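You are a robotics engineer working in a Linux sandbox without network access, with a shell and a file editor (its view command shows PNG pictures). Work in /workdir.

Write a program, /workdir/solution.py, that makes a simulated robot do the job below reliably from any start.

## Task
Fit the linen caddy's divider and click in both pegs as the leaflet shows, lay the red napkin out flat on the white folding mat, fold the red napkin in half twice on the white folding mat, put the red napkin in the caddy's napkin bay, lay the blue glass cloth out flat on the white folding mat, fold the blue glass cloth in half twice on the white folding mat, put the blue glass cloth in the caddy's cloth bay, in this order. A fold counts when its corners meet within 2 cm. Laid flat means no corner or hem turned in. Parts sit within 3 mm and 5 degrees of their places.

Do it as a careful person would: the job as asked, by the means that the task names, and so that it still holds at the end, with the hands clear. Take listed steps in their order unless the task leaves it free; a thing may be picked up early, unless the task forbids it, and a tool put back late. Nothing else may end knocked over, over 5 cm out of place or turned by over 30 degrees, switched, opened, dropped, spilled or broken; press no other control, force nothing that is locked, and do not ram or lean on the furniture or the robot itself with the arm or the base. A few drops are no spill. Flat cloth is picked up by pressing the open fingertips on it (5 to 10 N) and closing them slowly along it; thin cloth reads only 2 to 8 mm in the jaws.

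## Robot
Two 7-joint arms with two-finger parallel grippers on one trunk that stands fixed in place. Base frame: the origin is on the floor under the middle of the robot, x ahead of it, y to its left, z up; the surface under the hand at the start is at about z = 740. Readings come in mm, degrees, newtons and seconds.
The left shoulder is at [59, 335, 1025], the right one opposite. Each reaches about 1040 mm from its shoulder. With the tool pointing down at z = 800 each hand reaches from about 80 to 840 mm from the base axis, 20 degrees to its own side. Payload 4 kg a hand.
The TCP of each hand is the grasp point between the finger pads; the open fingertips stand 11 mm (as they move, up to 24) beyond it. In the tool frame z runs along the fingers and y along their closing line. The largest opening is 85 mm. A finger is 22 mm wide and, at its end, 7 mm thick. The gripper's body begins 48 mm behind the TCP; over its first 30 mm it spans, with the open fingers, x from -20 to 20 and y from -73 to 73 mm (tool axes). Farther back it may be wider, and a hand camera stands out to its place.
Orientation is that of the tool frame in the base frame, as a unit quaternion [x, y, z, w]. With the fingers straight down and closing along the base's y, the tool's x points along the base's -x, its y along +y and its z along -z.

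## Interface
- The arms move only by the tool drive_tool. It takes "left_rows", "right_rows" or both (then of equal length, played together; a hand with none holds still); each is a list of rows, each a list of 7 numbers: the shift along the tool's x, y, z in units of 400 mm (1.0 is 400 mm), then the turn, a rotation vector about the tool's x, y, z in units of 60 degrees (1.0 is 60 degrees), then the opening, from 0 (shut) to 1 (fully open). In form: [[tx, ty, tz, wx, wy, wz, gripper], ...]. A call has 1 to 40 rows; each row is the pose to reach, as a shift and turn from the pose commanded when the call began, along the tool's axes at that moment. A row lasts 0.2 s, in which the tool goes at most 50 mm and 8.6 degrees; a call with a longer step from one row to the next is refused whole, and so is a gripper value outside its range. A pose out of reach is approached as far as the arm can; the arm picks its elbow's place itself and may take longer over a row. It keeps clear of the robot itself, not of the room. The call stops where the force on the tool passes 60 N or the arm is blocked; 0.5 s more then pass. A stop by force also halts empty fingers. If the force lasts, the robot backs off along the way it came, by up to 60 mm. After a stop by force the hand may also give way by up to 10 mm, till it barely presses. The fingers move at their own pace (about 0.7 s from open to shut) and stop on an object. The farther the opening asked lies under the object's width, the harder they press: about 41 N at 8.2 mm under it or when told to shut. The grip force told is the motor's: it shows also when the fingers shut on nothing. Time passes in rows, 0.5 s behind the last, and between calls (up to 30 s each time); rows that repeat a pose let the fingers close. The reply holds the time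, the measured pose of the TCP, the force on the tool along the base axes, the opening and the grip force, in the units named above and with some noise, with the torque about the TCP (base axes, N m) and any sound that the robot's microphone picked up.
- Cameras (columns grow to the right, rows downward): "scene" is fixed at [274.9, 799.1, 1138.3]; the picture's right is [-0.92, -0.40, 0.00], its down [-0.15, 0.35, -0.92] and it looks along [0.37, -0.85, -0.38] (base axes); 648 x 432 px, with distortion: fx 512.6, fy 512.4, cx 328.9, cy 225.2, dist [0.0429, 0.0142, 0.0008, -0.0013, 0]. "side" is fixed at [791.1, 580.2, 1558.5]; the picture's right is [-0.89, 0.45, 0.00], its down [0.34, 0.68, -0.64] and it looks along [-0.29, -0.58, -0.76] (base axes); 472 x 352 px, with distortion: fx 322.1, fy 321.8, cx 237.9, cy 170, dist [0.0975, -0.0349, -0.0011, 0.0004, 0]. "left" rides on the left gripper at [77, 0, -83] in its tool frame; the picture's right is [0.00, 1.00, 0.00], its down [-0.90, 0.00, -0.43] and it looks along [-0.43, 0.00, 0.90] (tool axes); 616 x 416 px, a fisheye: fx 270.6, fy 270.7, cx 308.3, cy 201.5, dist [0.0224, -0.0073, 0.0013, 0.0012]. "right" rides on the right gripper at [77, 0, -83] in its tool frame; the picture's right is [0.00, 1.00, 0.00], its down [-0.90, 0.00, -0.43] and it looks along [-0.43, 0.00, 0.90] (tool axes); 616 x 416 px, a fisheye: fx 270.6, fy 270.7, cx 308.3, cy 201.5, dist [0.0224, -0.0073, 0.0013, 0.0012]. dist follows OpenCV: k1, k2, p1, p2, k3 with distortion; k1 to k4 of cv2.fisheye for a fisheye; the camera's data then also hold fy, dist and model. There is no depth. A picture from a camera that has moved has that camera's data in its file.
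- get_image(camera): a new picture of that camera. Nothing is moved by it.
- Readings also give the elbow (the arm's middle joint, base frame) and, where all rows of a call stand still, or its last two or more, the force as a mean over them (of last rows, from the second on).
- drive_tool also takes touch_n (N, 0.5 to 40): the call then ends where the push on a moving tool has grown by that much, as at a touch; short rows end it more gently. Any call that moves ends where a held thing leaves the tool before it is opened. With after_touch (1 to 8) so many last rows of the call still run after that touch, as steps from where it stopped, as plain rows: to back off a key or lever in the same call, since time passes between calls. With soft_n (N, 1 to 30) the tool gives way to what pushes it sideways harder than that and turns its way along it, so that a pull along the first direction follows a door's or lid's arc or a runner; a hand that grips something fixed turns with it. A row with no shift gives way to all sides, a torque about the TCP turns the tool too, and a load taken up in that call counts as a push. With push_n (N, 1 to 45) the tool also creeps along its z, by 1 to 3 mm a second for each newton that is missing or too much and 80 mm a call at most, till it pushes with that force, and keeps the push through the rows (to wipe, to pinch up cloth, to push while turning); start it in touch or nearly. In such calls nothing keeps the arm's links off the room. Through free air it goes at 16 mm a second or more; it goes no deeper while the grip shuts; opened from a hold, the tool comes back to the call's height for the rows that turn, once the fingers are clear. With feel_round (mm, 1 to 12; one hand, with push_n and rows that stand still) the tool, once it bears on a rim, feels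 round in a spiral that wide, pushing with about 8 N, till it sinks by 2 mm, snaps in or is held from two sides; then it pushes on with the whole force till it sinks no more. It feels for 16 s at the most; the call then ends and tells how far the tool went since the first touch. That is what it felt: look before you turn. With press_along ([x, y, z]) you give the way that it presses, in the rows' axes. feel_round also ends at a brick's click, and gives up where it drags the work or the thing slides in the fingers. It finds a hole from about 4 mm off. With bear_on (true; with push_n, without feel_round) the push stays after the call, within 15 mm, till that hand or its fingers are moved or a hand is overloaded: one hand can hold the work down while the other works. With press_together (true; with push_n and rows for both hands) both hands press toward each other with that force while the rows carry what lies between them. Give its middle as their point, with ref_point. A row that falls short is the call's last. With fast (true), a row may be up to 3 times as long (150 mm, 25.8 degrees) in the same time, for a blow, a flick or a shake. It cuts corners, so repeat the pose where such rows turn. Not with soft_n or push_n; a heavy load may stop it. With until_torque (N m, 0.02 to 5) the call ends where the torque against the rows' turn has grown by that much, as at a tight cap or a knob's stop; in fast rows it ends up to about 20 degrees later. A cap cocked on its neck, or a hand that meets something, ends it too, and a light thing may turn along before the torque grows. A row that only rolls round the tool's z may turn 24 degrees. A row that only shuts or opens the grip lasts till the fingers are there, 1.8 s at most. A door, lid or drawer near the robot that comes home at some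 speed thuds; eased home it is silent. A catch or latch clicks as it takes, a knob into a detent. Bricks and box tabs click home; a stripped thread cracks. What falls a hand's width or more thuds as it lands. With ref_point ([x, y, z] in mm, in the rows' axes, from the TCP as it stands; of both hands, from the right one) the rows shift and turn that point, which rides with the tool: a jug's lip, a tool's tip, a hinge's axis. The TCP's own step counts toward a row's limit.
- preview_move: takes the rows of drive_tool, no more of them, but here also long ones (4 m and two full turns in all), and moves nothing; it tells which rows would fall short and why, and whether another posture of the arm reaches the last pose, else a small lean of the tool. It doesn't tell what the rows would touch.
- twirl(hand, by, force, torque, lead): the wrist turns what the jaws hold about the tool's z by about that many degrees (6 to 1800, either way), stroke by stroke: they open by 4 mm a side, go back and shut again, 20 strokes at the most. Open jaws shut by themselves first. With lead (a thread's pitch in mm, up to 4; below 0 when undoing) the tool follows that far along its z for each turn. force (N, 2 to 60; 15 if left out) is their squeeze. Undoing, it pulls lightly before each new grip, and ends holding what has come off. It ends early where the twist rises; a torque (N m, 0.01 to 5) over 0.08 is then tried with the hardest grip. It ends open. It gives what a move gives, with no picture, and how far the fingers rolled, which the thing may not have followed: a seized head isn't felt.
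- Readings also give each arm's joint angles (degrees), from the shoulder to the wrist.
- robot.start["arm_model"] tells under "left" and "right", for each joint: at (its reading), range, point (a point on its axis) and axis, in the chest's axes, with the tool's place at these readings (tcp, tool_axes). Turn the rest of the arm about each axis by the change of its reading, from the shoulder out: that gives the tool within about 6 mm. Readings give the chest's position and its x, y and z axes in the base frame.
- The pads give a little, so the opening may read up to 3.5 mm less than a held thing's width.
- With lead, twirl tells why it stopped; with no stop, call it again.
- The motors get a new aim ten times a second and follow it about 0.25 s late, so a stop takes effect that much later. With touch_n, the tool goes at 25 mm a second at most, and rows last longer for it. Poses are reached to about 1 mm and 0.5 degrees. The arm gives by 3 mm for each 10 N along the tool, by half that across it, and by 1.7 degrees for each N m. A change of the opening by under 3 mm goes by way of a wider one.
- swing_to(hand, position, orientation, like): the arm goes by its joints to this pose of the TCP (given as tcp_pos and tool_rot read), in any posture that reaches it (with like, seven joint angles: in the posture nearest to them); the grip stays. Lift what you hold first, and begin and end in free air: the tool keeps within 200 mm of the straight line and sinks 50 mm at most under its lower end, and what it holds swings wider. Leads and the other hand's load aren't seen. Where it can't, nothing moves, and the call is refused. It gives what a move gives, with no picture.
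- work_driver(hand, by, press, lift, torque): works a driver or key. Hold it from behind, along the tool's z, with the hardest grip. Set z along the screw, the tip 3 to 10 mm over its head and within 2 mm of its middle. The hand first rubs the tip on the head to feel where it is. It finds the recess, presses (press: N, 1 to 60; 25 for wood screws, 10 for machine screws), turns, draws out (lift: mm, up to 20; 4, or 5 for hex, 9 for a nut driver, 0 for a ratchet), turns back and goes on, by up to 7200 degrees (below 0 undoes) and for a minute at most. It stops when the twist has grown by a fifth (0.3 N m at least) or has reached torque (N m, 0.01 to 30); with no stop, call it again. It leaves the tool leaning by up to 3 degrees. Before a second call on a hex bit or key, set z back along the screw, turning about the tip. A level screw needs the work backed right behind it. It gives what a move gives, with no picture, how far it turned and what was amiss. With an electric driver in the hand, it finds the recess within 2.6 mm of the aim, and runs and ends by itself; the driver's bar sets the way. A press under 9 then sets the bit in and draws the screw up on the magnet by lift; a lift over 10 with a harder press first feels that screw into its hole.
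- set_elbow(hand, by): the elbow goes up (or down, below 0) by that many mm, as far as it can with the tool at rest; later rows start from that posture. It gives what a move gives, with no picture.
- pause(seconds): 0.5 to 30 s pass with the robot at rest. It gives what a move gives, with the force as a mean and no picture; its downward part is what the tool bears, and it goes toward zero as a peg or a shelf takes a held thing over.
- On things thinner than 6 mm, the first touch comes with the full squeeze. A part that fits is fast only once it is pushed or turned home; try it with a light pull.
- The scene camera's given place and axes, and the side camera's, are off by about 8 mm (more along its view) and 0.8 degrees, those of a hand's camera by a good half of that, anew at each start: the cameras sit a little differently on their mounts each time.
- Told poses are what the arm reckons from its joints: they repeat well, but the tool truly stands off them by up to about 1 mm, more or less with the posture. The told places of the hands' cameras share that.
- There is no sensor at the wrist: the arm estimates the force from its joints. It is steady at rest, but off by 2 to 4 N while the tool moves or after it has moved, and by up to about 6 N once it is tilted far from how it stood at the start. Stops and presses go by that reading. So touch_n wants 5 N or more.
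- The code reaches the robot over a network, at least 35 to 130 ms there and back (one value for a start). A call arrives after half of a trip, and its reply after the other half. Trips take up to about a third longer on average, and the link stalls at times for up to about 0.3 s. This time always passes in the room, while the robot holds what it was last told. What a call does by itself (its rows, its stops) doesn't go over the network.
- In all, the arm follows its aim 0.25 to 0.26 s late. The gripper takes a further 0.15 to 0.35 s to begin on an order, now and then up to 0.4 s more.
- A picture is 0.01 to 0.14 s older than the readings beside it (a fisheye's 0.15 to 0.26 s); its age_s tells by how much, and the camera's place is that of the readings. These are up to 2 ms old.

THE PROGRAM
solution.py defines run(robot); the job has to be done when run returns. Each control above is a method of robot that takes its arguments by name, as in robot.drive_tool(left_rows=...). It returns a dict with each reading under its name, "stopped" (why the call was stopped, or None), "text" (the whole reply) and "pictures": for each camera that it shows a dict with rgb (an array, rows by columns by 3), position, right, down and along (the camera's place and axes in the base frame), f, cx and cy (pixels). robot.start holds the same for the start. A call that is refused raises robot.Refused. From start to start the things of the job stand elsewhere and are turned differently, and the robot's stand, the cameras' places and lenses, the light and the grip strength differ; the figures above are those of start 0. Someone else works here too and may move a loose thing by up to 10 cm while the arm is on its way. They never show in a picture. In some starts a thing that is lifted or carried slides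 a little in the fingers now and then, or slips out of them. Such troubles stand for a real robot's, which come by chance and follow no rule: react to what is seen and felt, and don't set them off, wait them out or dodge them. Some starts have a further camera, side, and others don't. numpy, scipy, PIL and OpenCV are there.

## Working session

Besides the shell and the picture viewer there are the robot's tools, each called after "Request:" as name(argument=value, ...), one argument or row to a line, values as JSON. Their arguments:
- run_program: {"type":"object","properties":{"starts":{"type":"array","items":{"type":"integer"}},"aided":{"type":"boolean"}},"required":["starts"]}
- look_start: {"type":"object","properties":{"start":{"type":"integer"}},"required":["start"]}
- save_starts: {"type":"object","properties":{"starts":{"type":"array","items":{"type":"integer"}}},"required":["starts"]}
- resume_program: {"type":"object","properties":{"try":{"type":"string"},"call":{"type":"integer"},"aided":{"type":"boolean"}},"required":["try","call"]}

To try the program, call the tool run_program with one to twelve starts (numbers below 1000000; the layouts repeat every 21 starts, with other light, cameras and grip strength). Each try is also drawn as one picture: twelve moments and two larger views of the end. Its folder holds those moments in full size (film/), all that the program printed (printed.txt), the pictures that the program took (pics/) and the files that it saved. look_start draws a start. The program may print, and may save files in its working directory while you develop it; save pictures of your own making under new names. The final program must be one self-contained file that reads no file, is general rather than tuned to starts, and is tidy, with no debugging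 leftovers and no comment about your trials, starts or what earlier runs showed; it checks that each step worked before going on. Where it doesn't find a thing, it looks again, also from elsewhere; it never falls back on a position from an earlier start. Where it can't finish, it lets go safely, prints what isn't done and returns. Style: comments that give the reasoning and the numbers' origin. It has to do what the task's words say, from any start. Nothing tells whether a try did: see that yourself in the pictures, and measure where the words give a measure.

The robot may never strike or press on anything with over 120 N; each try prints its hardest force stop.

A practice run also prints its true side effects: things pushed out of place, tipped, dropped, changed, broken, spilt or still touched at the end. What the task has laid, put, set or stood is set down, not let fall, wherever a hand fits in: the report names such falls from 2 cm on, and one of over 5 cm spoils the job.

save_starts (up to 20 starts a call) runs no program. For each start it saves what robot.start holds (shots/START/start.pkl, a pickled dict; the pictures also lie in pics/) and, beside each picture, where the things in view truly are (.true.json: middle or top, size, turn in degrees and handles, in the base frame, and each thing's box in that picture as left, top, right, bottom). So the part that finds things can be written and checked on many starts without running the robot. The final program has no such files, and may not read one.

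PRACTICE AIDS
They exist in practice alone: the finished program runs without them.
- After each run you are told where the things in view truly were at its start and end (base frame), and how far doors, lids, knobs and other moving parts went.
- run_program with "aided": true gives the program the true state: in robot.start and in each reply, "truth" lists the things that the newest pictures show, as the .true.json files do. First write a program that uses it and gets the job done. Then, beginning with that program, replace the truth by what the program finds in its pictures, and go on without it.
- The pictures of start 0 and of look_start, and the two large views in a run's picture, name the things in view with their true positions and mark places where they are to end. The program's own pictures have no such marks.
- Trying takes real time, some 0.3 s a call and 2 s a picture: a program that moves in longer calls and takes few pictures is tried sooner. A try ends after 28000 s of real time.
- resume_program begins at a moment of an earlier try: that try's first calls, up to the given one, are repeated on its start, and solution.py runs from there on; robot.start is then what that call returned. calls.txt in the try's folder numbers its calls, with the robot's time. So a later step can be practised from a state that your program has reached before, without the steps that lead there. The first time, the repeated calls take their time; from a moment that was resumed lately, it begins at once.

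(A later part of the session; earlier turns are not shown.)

```bash
cd /workdir; wc -l src/*.py; cat src/78_touch.py src/85_fold.py
```

```text
   119 src/10_geometry.py
   385 src/20_motion.py
   172 src/30_eyes.py
   206 src/40_find.py
    96 src/50_bench.py
   105 src/70_outline.py
   278 src/75_hands.py
   101 src/78_touch.py
   415 src/79_parts.py
   295 src/80_cloth.py
   298 src/85_fold.py
    83 src/88_stow.py
    73 src/90_main.py
  2626 total


# ---------------------------------------------------------------- fingertip work

FINGER_PUSH = 7.5  # enough to stand clear of the force reading's 4 N error
FACE = grid(np.arange(-11, 12, 2), np.arange(-7, 8, 2), TIP)  # the end of the shut fingers, in the tool frame


def share_out(bench, regions, way):
    """Who works on each region (a list of points) with shut fingertips, and with which tool axes.

    Returns turns, each {hand: (index of the region, axes)}. Two hands work at once where they can."""
    def best(shares):
        cost, poses = min((plan(bench, {h: [Station(regions[k], closing, 0, 0.6, 2, 0, 0.02)] for h, k in shares.items()}, room=50)
                           for closing in (way, np.cross(UP, way))), key=lambda option: option[0])
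        return cost, poses and {h: (k, poses[h][0][1]) for h, k in shares.items()}

    singles = [min((best({h: k}) for h in HANDS), key=lambda option: option[0]) for k in range(len(regions))]
    print('   share', [round(c) for c, _ in singles])  #DEV
    if max(cost for cost, _ in singles) > 150:
        raise Unreached('no fingertip gets there')
    options = [(sum(cost for cost, _ in singles) + 25, [turn for _, turn in singles])]
    if len(regions) == 2 and length(np.array(regions[0])[:, None] - regions[1]).min() > 170:
        for order in itertools.permutations(range(2)):
            if (regions[order[0]][0] - regions[order[1]][0])[1] > -60:
                cost, together = best(dict(zip(HANDS, order)))
                options.append((cost, [together]))
    return min(options, key=lambda option: option[0])[1]


def touching(point, axes):
    """The TCP's place at which the shut fingertips stand on a point. Leaning, they touch with one edge."""
    face = FACE @ axes.T
    return point - at(face[face[:, 2] < face[:, 2].min() + LAYER / 2].mean(0), face[:, 2].min())


def approach(bench, poses):
    """Bring shut fingertips 28 mm over where they will touch, above any standing tip. A hand without work is parked."""
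    bot = bench.bot
    above = {h: (place + 28 * UP, axes, 0) for h, (place, axes) in poses.items()}
    if all(length(bot.place(h) - above[h][0]) < 110 and np.abs(bot.axes(h) - above[h][1]).max() < 0.1 for h in above):
        bot.go({h: [(at(bot.place(h), above[h][0][2]), None, 0), above[h]] for h in above}, step=32)
    else:
        bot.travel({h: above.get(h) or bot.parked(h) for h in HANDS}, level=860, rest=1)


def lift_off(bench, hands):
    """The first millimetres go slowly: they take off the push, and with it the arm's sideways strain."""
    bot = bench.bot
    bot.drive({h: [(bot.place(h) + rise * UP, bot.axes(h), 0) for rise in (2, 4, 12, 28)] for h in hands})


def nudge(bench, shifts, way, force):
    """Press a fingertip on the cloth at each point and slide it by its shift.

    The pads grip cloth better than the mat does, and the mat better than cloth, so only the top layer follows."""
    bot = bench.bot
    for turn in share_out(bench, [[point, point + shift] for point, shift in shifts], way):
        poses = {h: (touching(shifts[k][0], axes), axes) for h, (k, axes) in turn.items()}
        approach(bench, poses)
        count = min(2 + int(max(length(shifts[k][1]) for k, _ in turn.values()) / 4), 30)
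        before = own_or_none(bench)  #DEV
        bot.drive({h: [(poses[h][0] + rise * UP + share * shifts[k][1], axes, 0)
                       for rise, share in [(16, 0)] + [(7, share) for share in np.r_[[0] * 4, np.linspace(0, 1, count), 1]]]
                   for h, (k, axes) in turn.items()}, push_n=force)
        print('   nudge end', [(h[0], 'z%.1f' % (bot.place(h) - poses[h][0])[2], bot.force(h).round().tolist()) for h in turn])  #DEV
        lift_off(bench, turn)
        moved(bench, before, [shifts[k][1] for k, _ in turn.values()])  #DEV


def stroke(bench, pin, start, end, force):
    """One hand holds all layers down at `pin`, and the other strokes away from it, which draws each layer taut."""
    bot, way, options = bench.bot, unit(end - start), []
    # The holding hand leans away, so that the stroking one can be upright and turn over a tip that stands up.

    def station(tips, lean, veer):
        return Station(tips, turn(UP, -veer) @ way, lean * np.cos(np.radians(veer)), 0.6, 2, lean * np.sin(np.radians(veer)), 0.005)

    for (holder, mover), (back, ahead) in itertools.product(itertools.permutations(HANDS), ((-35, 0), (-20, 20))):
        for veers in itertools.product((0, 90), repeat=2) if (start - pin)[1] * SIDE[mover] > 0 else ():
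            cost, poses = plan(bench, {holder: [station([pin], back, veers[0])],
                                       mover: [station([start, (start + end) / 2, end], ahead, veers[1])]}, room=20)
            options.append((cost + 0.6 * ahead + 0.05 * veers[1], holder, mover, poses))
    cost, holder, mover, poses = min(options, key=lambda option: option[0])
    print('   stroke options', [round(min(o[0], 999)) for o in options], holder)  #DEV
    if cost > 150:
        raise Unreached('no fingertip gets there')
    poses = {h: (touching(point, poses[h][0][1]), poses[h][0][1]) for h, point in ((holder, pin), (mover, start))}
    approach(bench, poses)
    bot.drive({h: [(place + rise * UP, axes, 0) for rise in (16, 5, 5, 5, 5)] for h, (place, axes) in poses.items()}, push_n=force)
    count = int(length(end - start) / 14) + 1
    for _ in range(count):
        bot.drive({h: [(bot.place(h) + share * (h == mover) * (end - start) / count, bot.axes(h), 0) for share in (0.5, 1)]
                   for h in poses}, push_n=force)
        print(' %.0f/%.0f' % (-bot.force(mover) @ way, bot.force(mover)[2]), end='')  #DEV
        # Sliding takes up to 11 N. More means that a pleat has wrapped round the fingertip and would cling to it.
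        if -bot.force(mover) @ way > 15:
            bot.drive({mover: [(bot.place(mover) - back * way + back / 4 * UP, bot.axes(mover), 0) for back in (6, 14)]})
            break
    print('   stroke end', [(h[0], 'z%.1f' % (bot.place(h) - poses[h][0])[2], bot.force(h).round().tolist(), 'tilt%.0f' % angle(bot.axes(h)[:, 2], -UP)) for h in poses], bot.state['stopped'] or '')  #DEV
    lift_off(bench, poses)


# ---------------------------------------------------------------- folding
# A corner is named by its `ways`: the outward directions of its two edges, the fold's direction first.

def corner_of(outline, ways):
    """Where the outermost edges within 32 mm of a corner would meet."""
    corner = outline.box[np.argmax(outline.box @ sum(ways))]
    for _ in range(3):
        local = (outline.rim - corner) @ np.transpose(ways)
        corner = corner + sum(way * max(local[(np.abs(local[:, 1 - k] + 16) < 16) & (np.abs(local[:, k]) < 70), k], default=0)
                              for k, way in enumerate(ways))
    return corner


def corner_grip(bench, outline, ways, width, pitch):
    """A pinch on a corner, along its diagonal. The inner finger must stand still, else it drags the whole cloth."""
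    corner, inward = corner_of(outline, ways), -unit(sum(ways))
    near = outline.rim[length(np.cross(outline.rim - corner, inward)) < 11]
    tip = corner + min((near - corner) @ inward, default=0) * inward
    grips = [edge_grip(bench, tip, inward, width - nearer, 9 - nearer, (width - nearer) * np.radians(pitch)) for nearer in range(0, 17, 2)]
    return next((grip for grip in grips if grip.sweep == grip.width), grips[0])


def peeling_course(bench, grip, roll):
    """A pinch on two layers, and a lift that bares the mat below them. Only upright does it catch the lower one."""
    return [pinch_station(bench, grip._replace(care=0.6)),
            Station([at(anchor(grip) + 30 * grip.inward, MAT_TOP + 40)], grip.inward, -8, 0.29, 0, roll)]


def peel(bench, colour, hand, grip, poses):
    """Carry out a peeling course. Returns what pinch() does, or None if a layer stayed behind and the other was laid back."""
    bot = bench.bot
    deeper = pinch(bench, {hand: grip}, poses, P['press2'])
    bot.go({hand: poses[hand][1:2]}, step=25, rest=2)
    below = grip.edge + grid(np.arange(12, 29, 2), np.arange(-4, 5, 2)) @ np.array([grip.inward, np.cross(UP, grip.inward)])
    cam = bench.eyes.look(hand)
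    seen = shown(cam, colour, below)
    print('  left behind? %.2f of %d' % ((seen > 0.5).mean(), np.isfinite(seen).sum()), (seen.reshape(9, 5) > 0.5).sum(1), in_jaws(bench, [hand]))  #DEV
    cv2.imwrite('behind%03d.jpg' % bot.state['time_s'], cam['rgb'][..., ::-1])  #DEV
    if (seen > 0.5).mean() < 0.12:
        return deeper
    place, axes, _ = poses[hand][0]
    place = place + (grip.sweep - grip.width / 2 + deeper[hand]) * grip.inward
    bot.go({hand: [(place + 20 * UP + 10 * grip.inward, axes, None), (place + 7 * UP, axes, None)]}, step=25, rest=1)
    release(bench, {hand: -grip.inward}, wipe=10)
    return None


def folding_course(grip, end, way, roll):
    """From above a pinch over to `end`, where the corner points along `way`."""
    start, swing = at(anchor(grip), MAT_TOP), wrap(bearing(way) - bearing(grip.inward))
    # The arc stays a tenth inside the half circle about the crease, so the lower half isn't lifted.
    return [Station([start + (end - start) * s + np.sin(np.pi * s) ** 0.8 * 0.45 * length(end - start) * UP],
                    turn(UP, s * swing) @ grip.inward, 20 * s * s - 3, 0.29, 0, roll)
            for s in np.arange(1, 8) / 8] + [release_station(end, way, 20, wipe=10)._replace(roll=roll * (abs(roll) > 12) / 2)]


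def halved(outline, way):
    """The outline that a fold along this way should leave. The crease takes 15 mm."""
    side = np.cross(UP, way)
    ring = [corner_of(outline, (way, sign * side)) for sign in (1, -1)]
    ring += [(corner_of(outline, (way, sign * side)) + corner_of(outline, (-way, sign * side))) / 2 + 7 * way for sign in (-1, 1)]
    return Outline(np.concatenate([np.linspace(ring[k - 1], ring[k], 100, endpoint=False) for k in range(4)]), True)


def fold_options(bench, outline, way, side, second, wider=0, enough=0):
    """The ways to share a fold between the hands, as (cost, grips, poses, ways at the end), until one costs less than `enough`.

    The first grip is the one toward `side`, which for the second fold is the open side."""
    sides = np.outer((1, -1), side)
    pinches, spares, (ahead, aside) = P['second'] if second else P['first']
    grips = [corner_grip(bench, outline, (-way, each), width + more, pitch) for each, (width, pitch), more in zip(sides, pinches, (wider, 0))]
    ways = unit(way + sides)
    # What lies outside the inner finger is tucked up in the jaws, and comes down again when they open.
    tucks = [grip.width - grip.outside - spare for grip, spare in zip(grips, spares)]
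    ends = np.array([corner_of(outline, (way, each)) for each in sides]) - np.array(tucks)[:, None] * ways + ahead * way + aside * side
    # The cloth between the hands doesn't stretch.
    excess = unit(ends[1] - ends[0]) * max(length(ends[1] - ends[0]) - length(anchor(grips[1]) - anchor(grips[0])) - 8, 0)
    ends += np.outer((0, -1) if second else (0.5, -0.5), excess)
    options = []
    # Half a cloth apart, the hands are too wide to stand upright. They roll away from each other, or one gives way.
    for *rolls, room in ((12, 12, 28), (22, 22, 23), (36, 0, 22), (0, 36, 22), (48, -12, 18), (32, 32, 16)) if second else ((0, 0, 28),):
        rolls = rolls * np.cross(way, sides)[:, 2]
        courses = [[pinch_station(bench, grip)] + folding_course(grip, at(end, MAT_TOP + (P['level2'] if second else P['level1'])), along, rolled)
                   for grip, end, along, rolled in zip(grips, ends, ways, rolls)]
        if second:
            # The open corner is taken first. Beside the crease one layer brings the other along, so that hand may lean.
            peeling = peeling_course(bench, grips[0], rolls[0] + 6 * np.cross(way, side)[2])
            courses[0][:2] = peeling + peeling[1:]
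            courses[1][0] = courses[1][0]._replace(care=0.03)
        for hands in itertools.permutations(HANDS):
            taken = dict(zip(hands, grips))
            if (taken['left'].edge - taken['right'].edge)[1] > -60:
                cost, poses = plan(bench, dict(zip(hands, courses)), facing_away(taken) if second else None, room=room)
                if second and poses:
                    place, axes, _ = poses[hands[1]][0]
                    place = place - 70 * side + 25 * UP
                    poses[hands[1]].insert(0, (place, bench.bot.arm[hands[1]].eased([place, place + 48 * UP], axes), None))
                # A fold needs the whole sweep, to catch every layer and to keep the cloth in its place.
                options.append((cost + 28 - room + 0.3 * np.abs(rolls).max() + 30 * sum(grip.sweep < grip.width for grip in grips), taken, poses, dict(zip(hands, ways))))
        if min(option[0] for option in options) < enough:
            break
    return options


def fold(bench, colour, outline, way, side, second, wider=0):
    """Carry two corners over to the other two. The result is False if a layer stayed behind and nothing was folded."""
    bot, options = bench.bot, fold_options(bench, outline, way, side, second, wider, 30)
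    print('  fold options', [(np.round(o[0]).item(), ''.join(h[0] for h in o[1])) for o in options], round(bearing(way)))  #DEV
    _, grips, poses, ways = first_in_reach(bench, options, 300)
    mark(bench, 'fold', list(grips.values()), [g.sweep for g in grips.values()])  #DEV
    layers(bench, grips, way)  #DEV
    if second:
        one, other = grips
        deeper = peel(bench, colour, one, grips[one], poses)
        if deeper is None:
            return False
        deeper.update(pinch(bench, {other: grips[other]}, {other: poses[other][1:]}))
    else:
        deeper = pinch(bench, grips, poses)
    bot.go({h: [(place - deeper[h] * ways[h], axes, None) for place, axes, _ in poses[h][1 + second:]] for h in grips}, step=25, rest=1)
    print('  over pitch %s lean %s' % ([round(np.degrees(np.arcsin(-bot.axes(h)[:, 2] @ ways[h]))) for h in grips], [round(lean_of(bot.axes(h))) for h in grips]), in_jaws(bench, grips))  #DEV
    stack(bench, 'held')  #DEV
    release(bench, ways, wipe=10)
    stack(bench, 'laid')  #DEV
    return True


def second_way(bench, outline, first):
    """The easier direction for the second fold, as (cost, way)."""
    ways = []
    # After a fold toward the right, the crease faces the caddy and the cloth needn't be turned round.
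    for sign, extra in ((-1, 0), (1, 25)):
        way = sign * bench.mat_axes[:, 1]
        ways.append((extra + min(option[0] for option in fold_options(bench, outline, way, first, True, enough=60)), way))
        print('   ways', round(bearing(first)), round(bearing(way)), np.round(ways[-1][0]))  #DEV
        if ways[0][0] < 70:
            break
    return min(ways, key=lambda way: way[0])


def fold_ways(bench, outline):
    """The directions of the two folds that the arms find easiest. Toward the robot, the corners end away from the holder."""
    x, y = bench.mat_axes.T[:2]
    plans = []
    for first, extra in ((-x, 0), (x, 15)):
        cost, second = second_way(bench, halved(outline, first), first)
        plans.append((cost + extra + min(option[0] for option in fold_options(bench, outline, first, y, False)), first, second))
        if plans[0][0] < 105:
            break
    return min(plans, key=lambda plan: plan[0])[1:]


def turn_down(bench, corners, layers):
    """Smooth the tips of some corners, given as (place, ways), of a cloth with so many layers."""
    smooth(bench, [(corner - 64 * unit(sum(ways)), unit(sum(ways))) for corner, ways in corners], layers)


def edges_at(cam, colour, corner, ways):
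    """How far out each of a corner's two edges lies, along its last 45 mm."""
    steps = np.arange(-70, 35, 0.5)
    patch = np.nan_to_num(shown(cam, colour, corner + steps[:, None, None] * ways[0] + steps[:, None] * ways[1]), nan=1) > 0.5
    patch = cv2.morphologyEx(patch.astype(np.uint8), cv2.MORPH_CLOSE, cv2.getStructuringElement(cv2.MORPH_ELLIPSE, (25, 25)))
    return np.array([each[steps > -32][:, (steps > -45) & (steps < -5)].sum(0) / 2 - 32 for each in (patch, patch.T)])


def draw_out(bench, colour, corner, ways, short, unsure=False):
    """Draw the upper layers out at a corner, along those of its ways where they may be short. Tells if they got there.

    The layers look alike, but the outline starts to follow the finger when the upper ones reach it.
    If it is `unsure` whether they stick out instead, they are first pushed in as long as it follows."""
    bot, outward, options = bench.bot, unit(sum(ways)), []
    point = corner - (48 + 10 * unsure) * ways[0] - (40 + 8 * unsure) * ways[1]
    point = at(point, bench.floor(point) + 3)
    for hand, veer in itertools.product(HANDS, (0, -45, 45, -90, 90)):
        # The camera stands over the corner.
        station = Station([point, point + 30 * outward], turn(UP, veer - 90) @ outward, 0, 0.6, 2, 0, 0.02)
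        cost, poses = plan(bench, {hand: [station]}, {hand: (1,)})
        options.append((cost + 0.003 * veer ** 2, hand, poses[hand][0][1], veer))
    cost, hand, axes, veer = min(options, key=lambda option: option[0])
    if cost > 150:
        raise Unreached('no fingertip gets there')

    def slide(path):
        bot.drive({hand: [(each, axes, 0) for each in path]}, push_n=FINGER_PUSH)
        cam = bench.eyes.look(hand)
        cv2.imwrite('draw%04d.jpg' % (10 * bot.state['time_s']), cam['rgb'][..., ::-1])  #DEV
        return edges_at(cam, colour, corner, ways)

    place, proud = touching(point, axes), short & unsure
    approach(bench, {hand: (place, axes)})
    edges = slide([place + rise * UP for rise in (16, 7, 7, 7, 7)])
    for _ in range(6):
        if proud.any():
            before, edges = edges, slide([bot.place(hand) - step * proud @ np.array(ways) for step in (4, 7, 7)])
            proud = proud & (np.percentile(before, 85, axis=1) - np.percentile(edges, 85, axis=1) > 3)
            stack(bench, 'push %s%d %s shrunk %s' % (hand[0], veer, ((bot.place(hand) - place) @ np.transpose(ways)).round(), np.percentile(before, 85, axis=1) - np.percentile(edges, 85, axis=1)))  #DEV
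    first = edges
    for _ in range(13 + 4 * unsure):
        if short.any():
            before, edges = edges, slide([bot.place(hand) + step * short @ np.array(ways) for step in (2, 3.5, 3.5)])
            # The lower layers creep along too, but by a quarter of the finger's way at the most.
            lately, wholly = (ndimage.median_filter(edges - then, (1, 15)).max(1) for then in (before, first))
            short = short & (lately < 2.4) & (wholly < 4.4)
            stack(bench, 'draw %s%d %s z%.1f grown %s %s' % (hand[0], veer, ((bot.place(hand) - place) @ np.transpose(ways)).round(), (bot.place(hand) - place)[2], wholly, lately))  #DEV
    lift_off(bench, [hand])
    stack(bench, 'drawn')  #DEV
    return not short.any()


def overhangs(bench, colour, bases, tag):
    """The outline, and how far it has grown past the lower layer's corners, given as (place, ways), along each of their ways."""
    outline = see_cloth(bench, colour, np.mean([base - 70 * sum(ways) for base, ways in bases], 0))
    report(bench, tag, outline)  #DEV
    overs = np.array([np.array(ways) @ (corner_of(outline, ways) - base) for base, ways in bases])
    print('   overs', overs.round().tolist())  #DEV
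    if overs.max() > 45 or overs.min() < -15:
        raise Setback('the cloth has shifted')
    return outline, overs


def align(bench, colour, bases):
    """Bring the upper half's corners over the lower half's. Returns the outline and the most that it still sticks out."""
    outline, overs = overhangs(bench, colour, bases, 'ONCE')
    for _ in range(2):
        # What the upper half sticks out at one end, it falls short at the other. The first end may stick out a little.
        aside = np.maximum(overs[:, 1] - (5, 2), 0) @ [ways[1] for _, ways in bases]
        # Pushed toward the crease, the cloth springs back by about 4 mm.
        shifts = [-aside - over[0] * (over[0] > 9) * ways[0] for over, (_, ways) in zip(overs, bases)]
        if length(np.array(shifts)).max() < 4:
            break
        nudge(bench, [(at(corner_of(outline, ways) - 34 * sum(ways), MAT_TOP), shift) for (_, ways), shift in zip(bases, shifts)
                      if length(shift) > 4], bases[0][1][0], FINGER_PUSH)
        outline, overs = overhangs(bench, colour, bases, 'ONCE')
    if overs[:, 0].min() < 4:
        for (base, ways), over in zip(bases, overs):
            if over[0] < 4 and not draw_out(bench, colour, base, ways, np.array([True, False])):
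                raise Setback('a corner has fallen short')
        outline, overs = overhangs(bench, colour, bases, 'ONCE')
    return outline, overs.max()


def tauten(bench, outline, ways):
    """Stroke from the closed corner to the open one. All four layers are as long as each other along that line."""
    closed, corner = corner_of(outline, (-ways[0], -ways[1])), corner_of(outline, ways)
    way = unit(corner - closed)
    stroke(bench, *(at(point, MAT_TOP + 4) for point in (closed + 28 * way, closed + 95 * way, corner - P['stop'] * way)), 8)


def align_four(bench, colour, base, ways):
    """Bring the upper two of four layers over the lower two's corner `base`. Returns the outline."""
    outline = overhangs(bench, colour, [(base, ways)], 'TWICE')[0]
    try:
        tauten(bench, outline, ways)
    except Unreached:
        turn_down(bench, [(base, ways)], 4)
    stack(bench, 'STROKED')  #DEV
    outline, (over,) = overhangs(bench, colour, [(base, ways)], 'TWICE')
    for _ in range(2):
        # A curled tip lies some millimetres inside the outline, so that may stick out a little.
        proud = over > (13, 11)
        if proud.any():
            nudge(bench, [(at(base - 30 * sum(ways), MAT_TOP + 3), -((over - 3) * proud) @ np.array(ways))], ways[0], FINGER_PUSH)
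            outline, (over,) = overhangs(bench, colour, [(base, ways)], 'TWICE')
    if np.any(over < 5):
        reached = draw_out(bench, colour, base, ways, over < 5)
        outline, (over,) = overhangs(bench, colour, [(base, ways)], 'TWICE')
        if not reached:
            raise Setback('a corner has fallen short')
    if over.max() > 22 or not is_quarter(outline, colour):
        raise Setback("the corners of the second fold don't meet")
    return outline


def is_quarter(outline, colour):
    """Whether an outline is that of the cloth folded twice: its creases add a little to a quarter."""
    return 0.2 < outline.area / CLOTH_SIDES[colour].prod() < 0.33 and length(outline.box - np.roll(outline.box, 1, 0)).max() < 205


def fold_twice(bench, colour, outline):
    """Returns the folded cloth's outline and the ways of its open corner."""
    first, second = fold_ways(bench, outline)
    bases = [(corner_of(outline, ways), ways) for ways in ((first, second), (first, -second))]
    fold(bench, colour, outline, first, second, False)
    for attempt in range(3):
        turn_down(bench, bases[attempt > 0:], 2)
        stack(bench, 'smoothed')  #DEV
        outline, apart = align(bench, colour, bases)
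        checkpoint(bench, 'once')  #DEV
        if apart > 25 or not 0.44 < outline.area / CLOTH_SIDES[colour].prod() < 0.6:
            raise Setback("the corners of the first fold don't meet")
        second = second_way(bench, outline, first)[1]
        ways = second, first
        base = corner_of(outline, ways)
        if fold(bench, colour, outline, second, first, True, 9 * attempt):
            return align_four(bench, colour, base, ways), ways
    raise Setback('the fingers catch only one layer')
```

```bash
cd /workdir; cat src/88_stow.py src/90_main.py; cat dev/e77.py; cat dev/mk.sh; tail -20 dev/devhead.py
```

```text
# ---------------------------------------------------------------- into the bay

HEM = 21.0  # so much of a pinched crease stands upright in the jaws


def crease_grip(bench, outline, ways):
    """A wide pinch on the last crease, which holds all four layers."""
    ends = [corner_of(outline, (-ways[0], sign * ways[1])) for sign in (1, -1)]
    along = unit(ends[1] - ends[0])
    point, inward = P['mid'] * ends[0] + (1 - P['mid']) * ends[1], np.cross(UP, along) * np.sign(np.cross(UP, along) @ ways[0])
    offsets = outline.rim - point
    # The outer finger has to clear whatever sticks out most across its width.
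    near = (np.abs(offsets @ along) < 12) & (length(offsets) < 40)
    return edge_grip(bench, point + min(offsets[near] @ inward, default=0) * inward, inward, *P['stowgrip'])._replace(care=0.05)


def stowing_course(bench, colour, grip, hang, aside):
    """Lift the folded cloth by its last crease, and draw it over the bay's near wall so that it trails flat.

    `hang` is its length below the fingertips."""
    caddy, start = bench.caddy, at(anchor(grip), MAT_TOP)
    # Stations are told along the pinch's inward way, which points back from the way that the cloth goes.
    swing, bay = wrap(bearing(-caddy.y) - bearing(grip.inward)), caddy.bay(colour) + aside * caddy.x
    above = bay - 150 * caddy.y + (hang + 30) * UP
    lifted = start + 45 * grip.inward + (hang + 30) * UP
    course = [pinch_station(bench, grip), Station([start + 12 * grip.inward + 70 * UP], grip.inward, -20, 0.29)]
    course += [Station([lifted + share * (above - lifted)], turn(UP, share * swing) @ grip.inward, -15, 0.29) for share in (0, 0.33, 0.67, 1)]
    # The crease stands 21 mm tall in the jaws, and it should fall 20 mm short of the far wall.
    end = BAY_HALF - 20 - HEM - 3
    return course + [Station([bay + along * caddy.y + rise * UP], -caddy.y, -pitch, 0.6, opening)
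                     for along, rise, pitch, opening in ((-110, hang + 8, 15, 0), (-40, hang - 15, 15, 0), (10, 65, 15, 0), (end, 35, 8, 0), (end, 13, 8, 16))]


def stow(bench, colour, outline, ways):
    """Put the folded cloth in its bay. Returns the ways of its open corner there."""
    bot, caddy = bench.bot, bench.caddy
    grip, depth = crease_grip(bench, outline, ways), np.ptp(outline.rim @ ways[0])
    side = caddy.x * np.sign(np.cross(ways[0], ways[1])[2])
    aside = (grip.edge - outline.middle) @ ways[1] * (side @ caddy.x)
    options = []
    for hand in HANDS:
        cost, poses = plan(bench, {hand: stowing_course(bench, colour, grip, depth - 20, aside)})
        options.append((cost, {hand: grip}, poses))
    print('  stow options', [round(o[0]) for o in options], 'aside %.0f' % aside)  #DEV
    _, grips, poses = first_in_reach(bench, options)
    mark(bench, 'stow', [grip], [grip.sweep])  #DEV
    hand, = grips
    pinch(bench, grips, poses, 8)
    bot.go({hand: poses[hand][1:6]}, step=28, rest=4)
    stack(bench, 'hanging')  #DEV
    bot.go({hand: poses[hand][6:]}, step=20, rest=2)
    stack(bench, 'down')  #DEV
    bot.drive({hand: [(bot.place(hand) - back * bot.axes(hand)[:, 2], bot.axes(hand), 16) for back in (0, 0.3, 0, 0.3, 4, 12, 24, 40, 70)]})
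    return -caddy.y, side


def seen_in_bay(bench, colour):
    """The outline of the folded cloth in its bay. Its raised edges seem to lie up to 15 mm farther out than they do."""
    caddy = bench.caddy
    outline = see_cloth(bench, colour, caddy.bay(colour))
    report(bench, 'STOWED', outline)  #DEV
    if np.abs(caddy.local(outline.rim) - caddy.local(caddy.bay(colour)))[:, :2].max() > BAY_HALF + 15:
        raise Setback('it has not come down inside its bay')
    if not is_quarter(outline, colour):
        raise Setback('it has come unfolded')
    return outline


def settle(bench, colour, ways):
    """Hanging from one pinch shifts the upper half on the lower one, so it is drawn back over it in the bay."""
    outline = seen_in_bay(bench, colour)
    askew = (bearing(outline.box[1] - outline.box[0]) - bearing(ways[0]) + 45) % 90 - 45
    ways = tuple(turn(UP, askew) @ way for way in ways)
    _L['second'], _L['first'] = ways; stack(bench, 'IN BAY askew %.0f' % askew)  #DEV
    try:
        if not draw_out(bench, colour, corner_of(outline, ways), ways, np.array([True, True]), unsure=True):
            raise Setback('it has come unfolded')
    except Unreached:
        print('  settle unreached')  #DEV
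        return
    seen_in_bay(bench, colour)


# ---------------------------------------------------------------- the job

def carry_over(bench, colour, outline, ways):
    """Stow the folded cloth. It gets another try while it still lies folded on the mat."""
    for attempt in range(3):
        if attempt:
            outline = see_cloth(bench, colour, bench.mat)
            if not is_quarter(outline, colour) or bench.floor(outline.middle) != MAT_TOP:
                break
        try:
            return stow(bench, colour, outline, ways)
        except Setback as trouble:
            print('Carrying the %s cloth: %s.' % (colour, trouble))
            put_down(bench)
    raise Setback('it did not get into its bay')


def put_away(bench, colour):
    """Lay a cloth flat, fold it twice and put it in its bay. Whatever goes wrong, it is laid flat again."""
    around = bench.on_mat(0, -350)
    for _ in range(8):
        if bench.bot.state['time_s'] > PATIENCE:
            break
        try:
            # The caddy is loose, and the hands work close beside it.
            bench.measure_caddy()
            outline = lay_flat(bench, colour, around)
            checkpoint(bench, 'flat'); cs(bench, 'FLAT')  #DEV
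            around = bench.mat
            outline, ways = fold_twice(bench, colour, outline)
            bench.measure_caddy()
            ways = carry_over(bench, colour, outline, ways)
            around = bench.caddy.bay(colour)
            _L['second'], _L['first'] = ways; stack(bench, 'free')  #DEV
            bench.measure_caddy()
            return settle(bench, colour, ways)
        except Setback as trouble:
            print('The %s cloth needs doing again: %s.' % (colour, trouble))
            _L.clear()  #DEV
            put_down(bench)
    raise Setback('too many tries have failed')


def run(robot):
    bench = Bench(robot)
    steps = [('finding the mat and the caddy', bench.survey),
             ('fitting the divider', lambda: fit_divider(bench)),
             ('clicking in the blue peg', lambda: fit_peg_home(bench, 'blue')),
             ('clicking in the red peg', lambda: fit_peg_home(bench, 'red')),
             ('folding and stowing the napkin', lambda: put_away(bench, 'red')),
             ('folding and stowing the glass cloth', lambda: put_away(bench, 'blue'))]
    while steps:
        try:
            steps[0][1]()
        except (Setback, robot.Refused) as trouble:
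            print('Stopped (%s). Not done: %s.' % (trouble, ', '.join(name for name, _ in steps)))
            break
        print('DONE', steps[0][0], bench.bot.state['time_s'])  #DEV
        steps.pop(0)
    stand_clear(bench)


def stand_clear(bench):
    """Let go of whatever is still held, and take both hands away from the work."""
    bot = bench.bot
    try:
        if bench.caddy is not None and any(bot.holding(h) for h in HANDS):
            put_down(bench)
        bot.travel({h: bot.parked(h) for h in HANDS})
    except (Setback, bot.api.Refused) as trouble:
        print('The hands could not be parked: %s.' % trouble)
_odds = corner_odds
def aided_odds(bench):
    def corner_odds(outline, trail):
        vertices, odds = _odds(outline, trail); t = cloth_truth(bench)
        if not t: return vertices, odds
        T = np.array(t['own_corners'])
        return vertices, [0.95 if length((T - v.point)[:, :2]).min() < 18 else min(o, 0.5) for v, o in zip(vertices, odds)]
    globals()['corner_odds'] = corner_odds
def run(robot):
    global PATIENCE
    bench = setup(robot); k = START() // 21; aided_odds(bench); PATIENCE = 300
    colour = 'blue' if k % 2 else 'red'; bench.colour = colour
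    if colour == 'blue': P['drag_x'] = 90
    P.update(stop=(6, 24)[k // 2 % 2], stowgrip=((50, 7, 5), (50, 7, 5), (42, 6, 4))[k % 3]); print('VARIANT', P['stop'], P['stowgrip'])
    try: put_away(bench, colour); print('ALLDONE')
    except Setback as e: print('SETBACK', e)
    except Exception: print(traceback.format_exc())
#!/bin/bash
# mk.sh experiment.py -> solution.py (library + dev helpers + experiment); also dev/lib.py
cd /workdir
cat src/[1-9]*.py dev/devhead.py > dev/lib.py
[ -n "$1" ] && cat dev/lib.py "$1" > solution.py && python3 -m py_compile solution.py
exit 0
    h='left' if point[1]>bench.mat[1]+50 else 'right'
    try:
        bench.alone(h); cam=bench.eyes.view(h,at(point,744),150)
    except Setback: return
    pickle.dump(dict(cam={k:x for k,x in cam.items() if k not in ('red','blue','white','grey','light')},tint=bench.eyes.tint[h],colour=bench.colour,corners=own(bench),point=point,L=dict(_L)),open('close_%s%d.pkl'%(tag,bench.bot.state['time_s']),'wb'))
P.update(first=((32,32),(17,17),4),second=((32,40),(16,30),0),give=8,pitch=20,level1=5,level2=8,prefer=30,aligns=2,closeups=True,press2=12)
P.update(first=((32,32),(17,17),(3,3)),second=((32,40),(17,30),(-4,0)),aligns=3,drawF=5,stowW=38,closeups=False)
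def layers(bench,grips,way):
    """note which corners a fold moves"""
    t=cloth_truth(bench)
    if not t: return
    c=own(bench); order=np.argsort(c@way)
    if t['lies_open']>0.7:
        _L.clear(); _L['first']=way; _L['pairs']={}
        for h,g in grips.items():
            top=min(order[:2],key=lambda k:length(c[k]-g.edge)); side=np.cross(UP,way); side=side*np.sign(side@(c[top]-c.mean(0)))
            _L['pairs'][h]=(top,max(order[2:],key=lambda k:c[k]@side),side)
    elif 'pairs' in _L:
        _L['second']=way; a,b=sorted(_L['pairs'].values(),key=lambda p:-p[2]@way); _L['stack']=[a[1],a[0],b[0],b[1]]
P.update(first=(((40, 3.2), (40, 3.2)), (6, 6), (-10, 2)), second=(((50, 4.5), (40, 3)), (4, 1), (-11, -4)), stop=6, mid=0.46, stowgrip=(50,7,5), sweep_pitch=-3)
```

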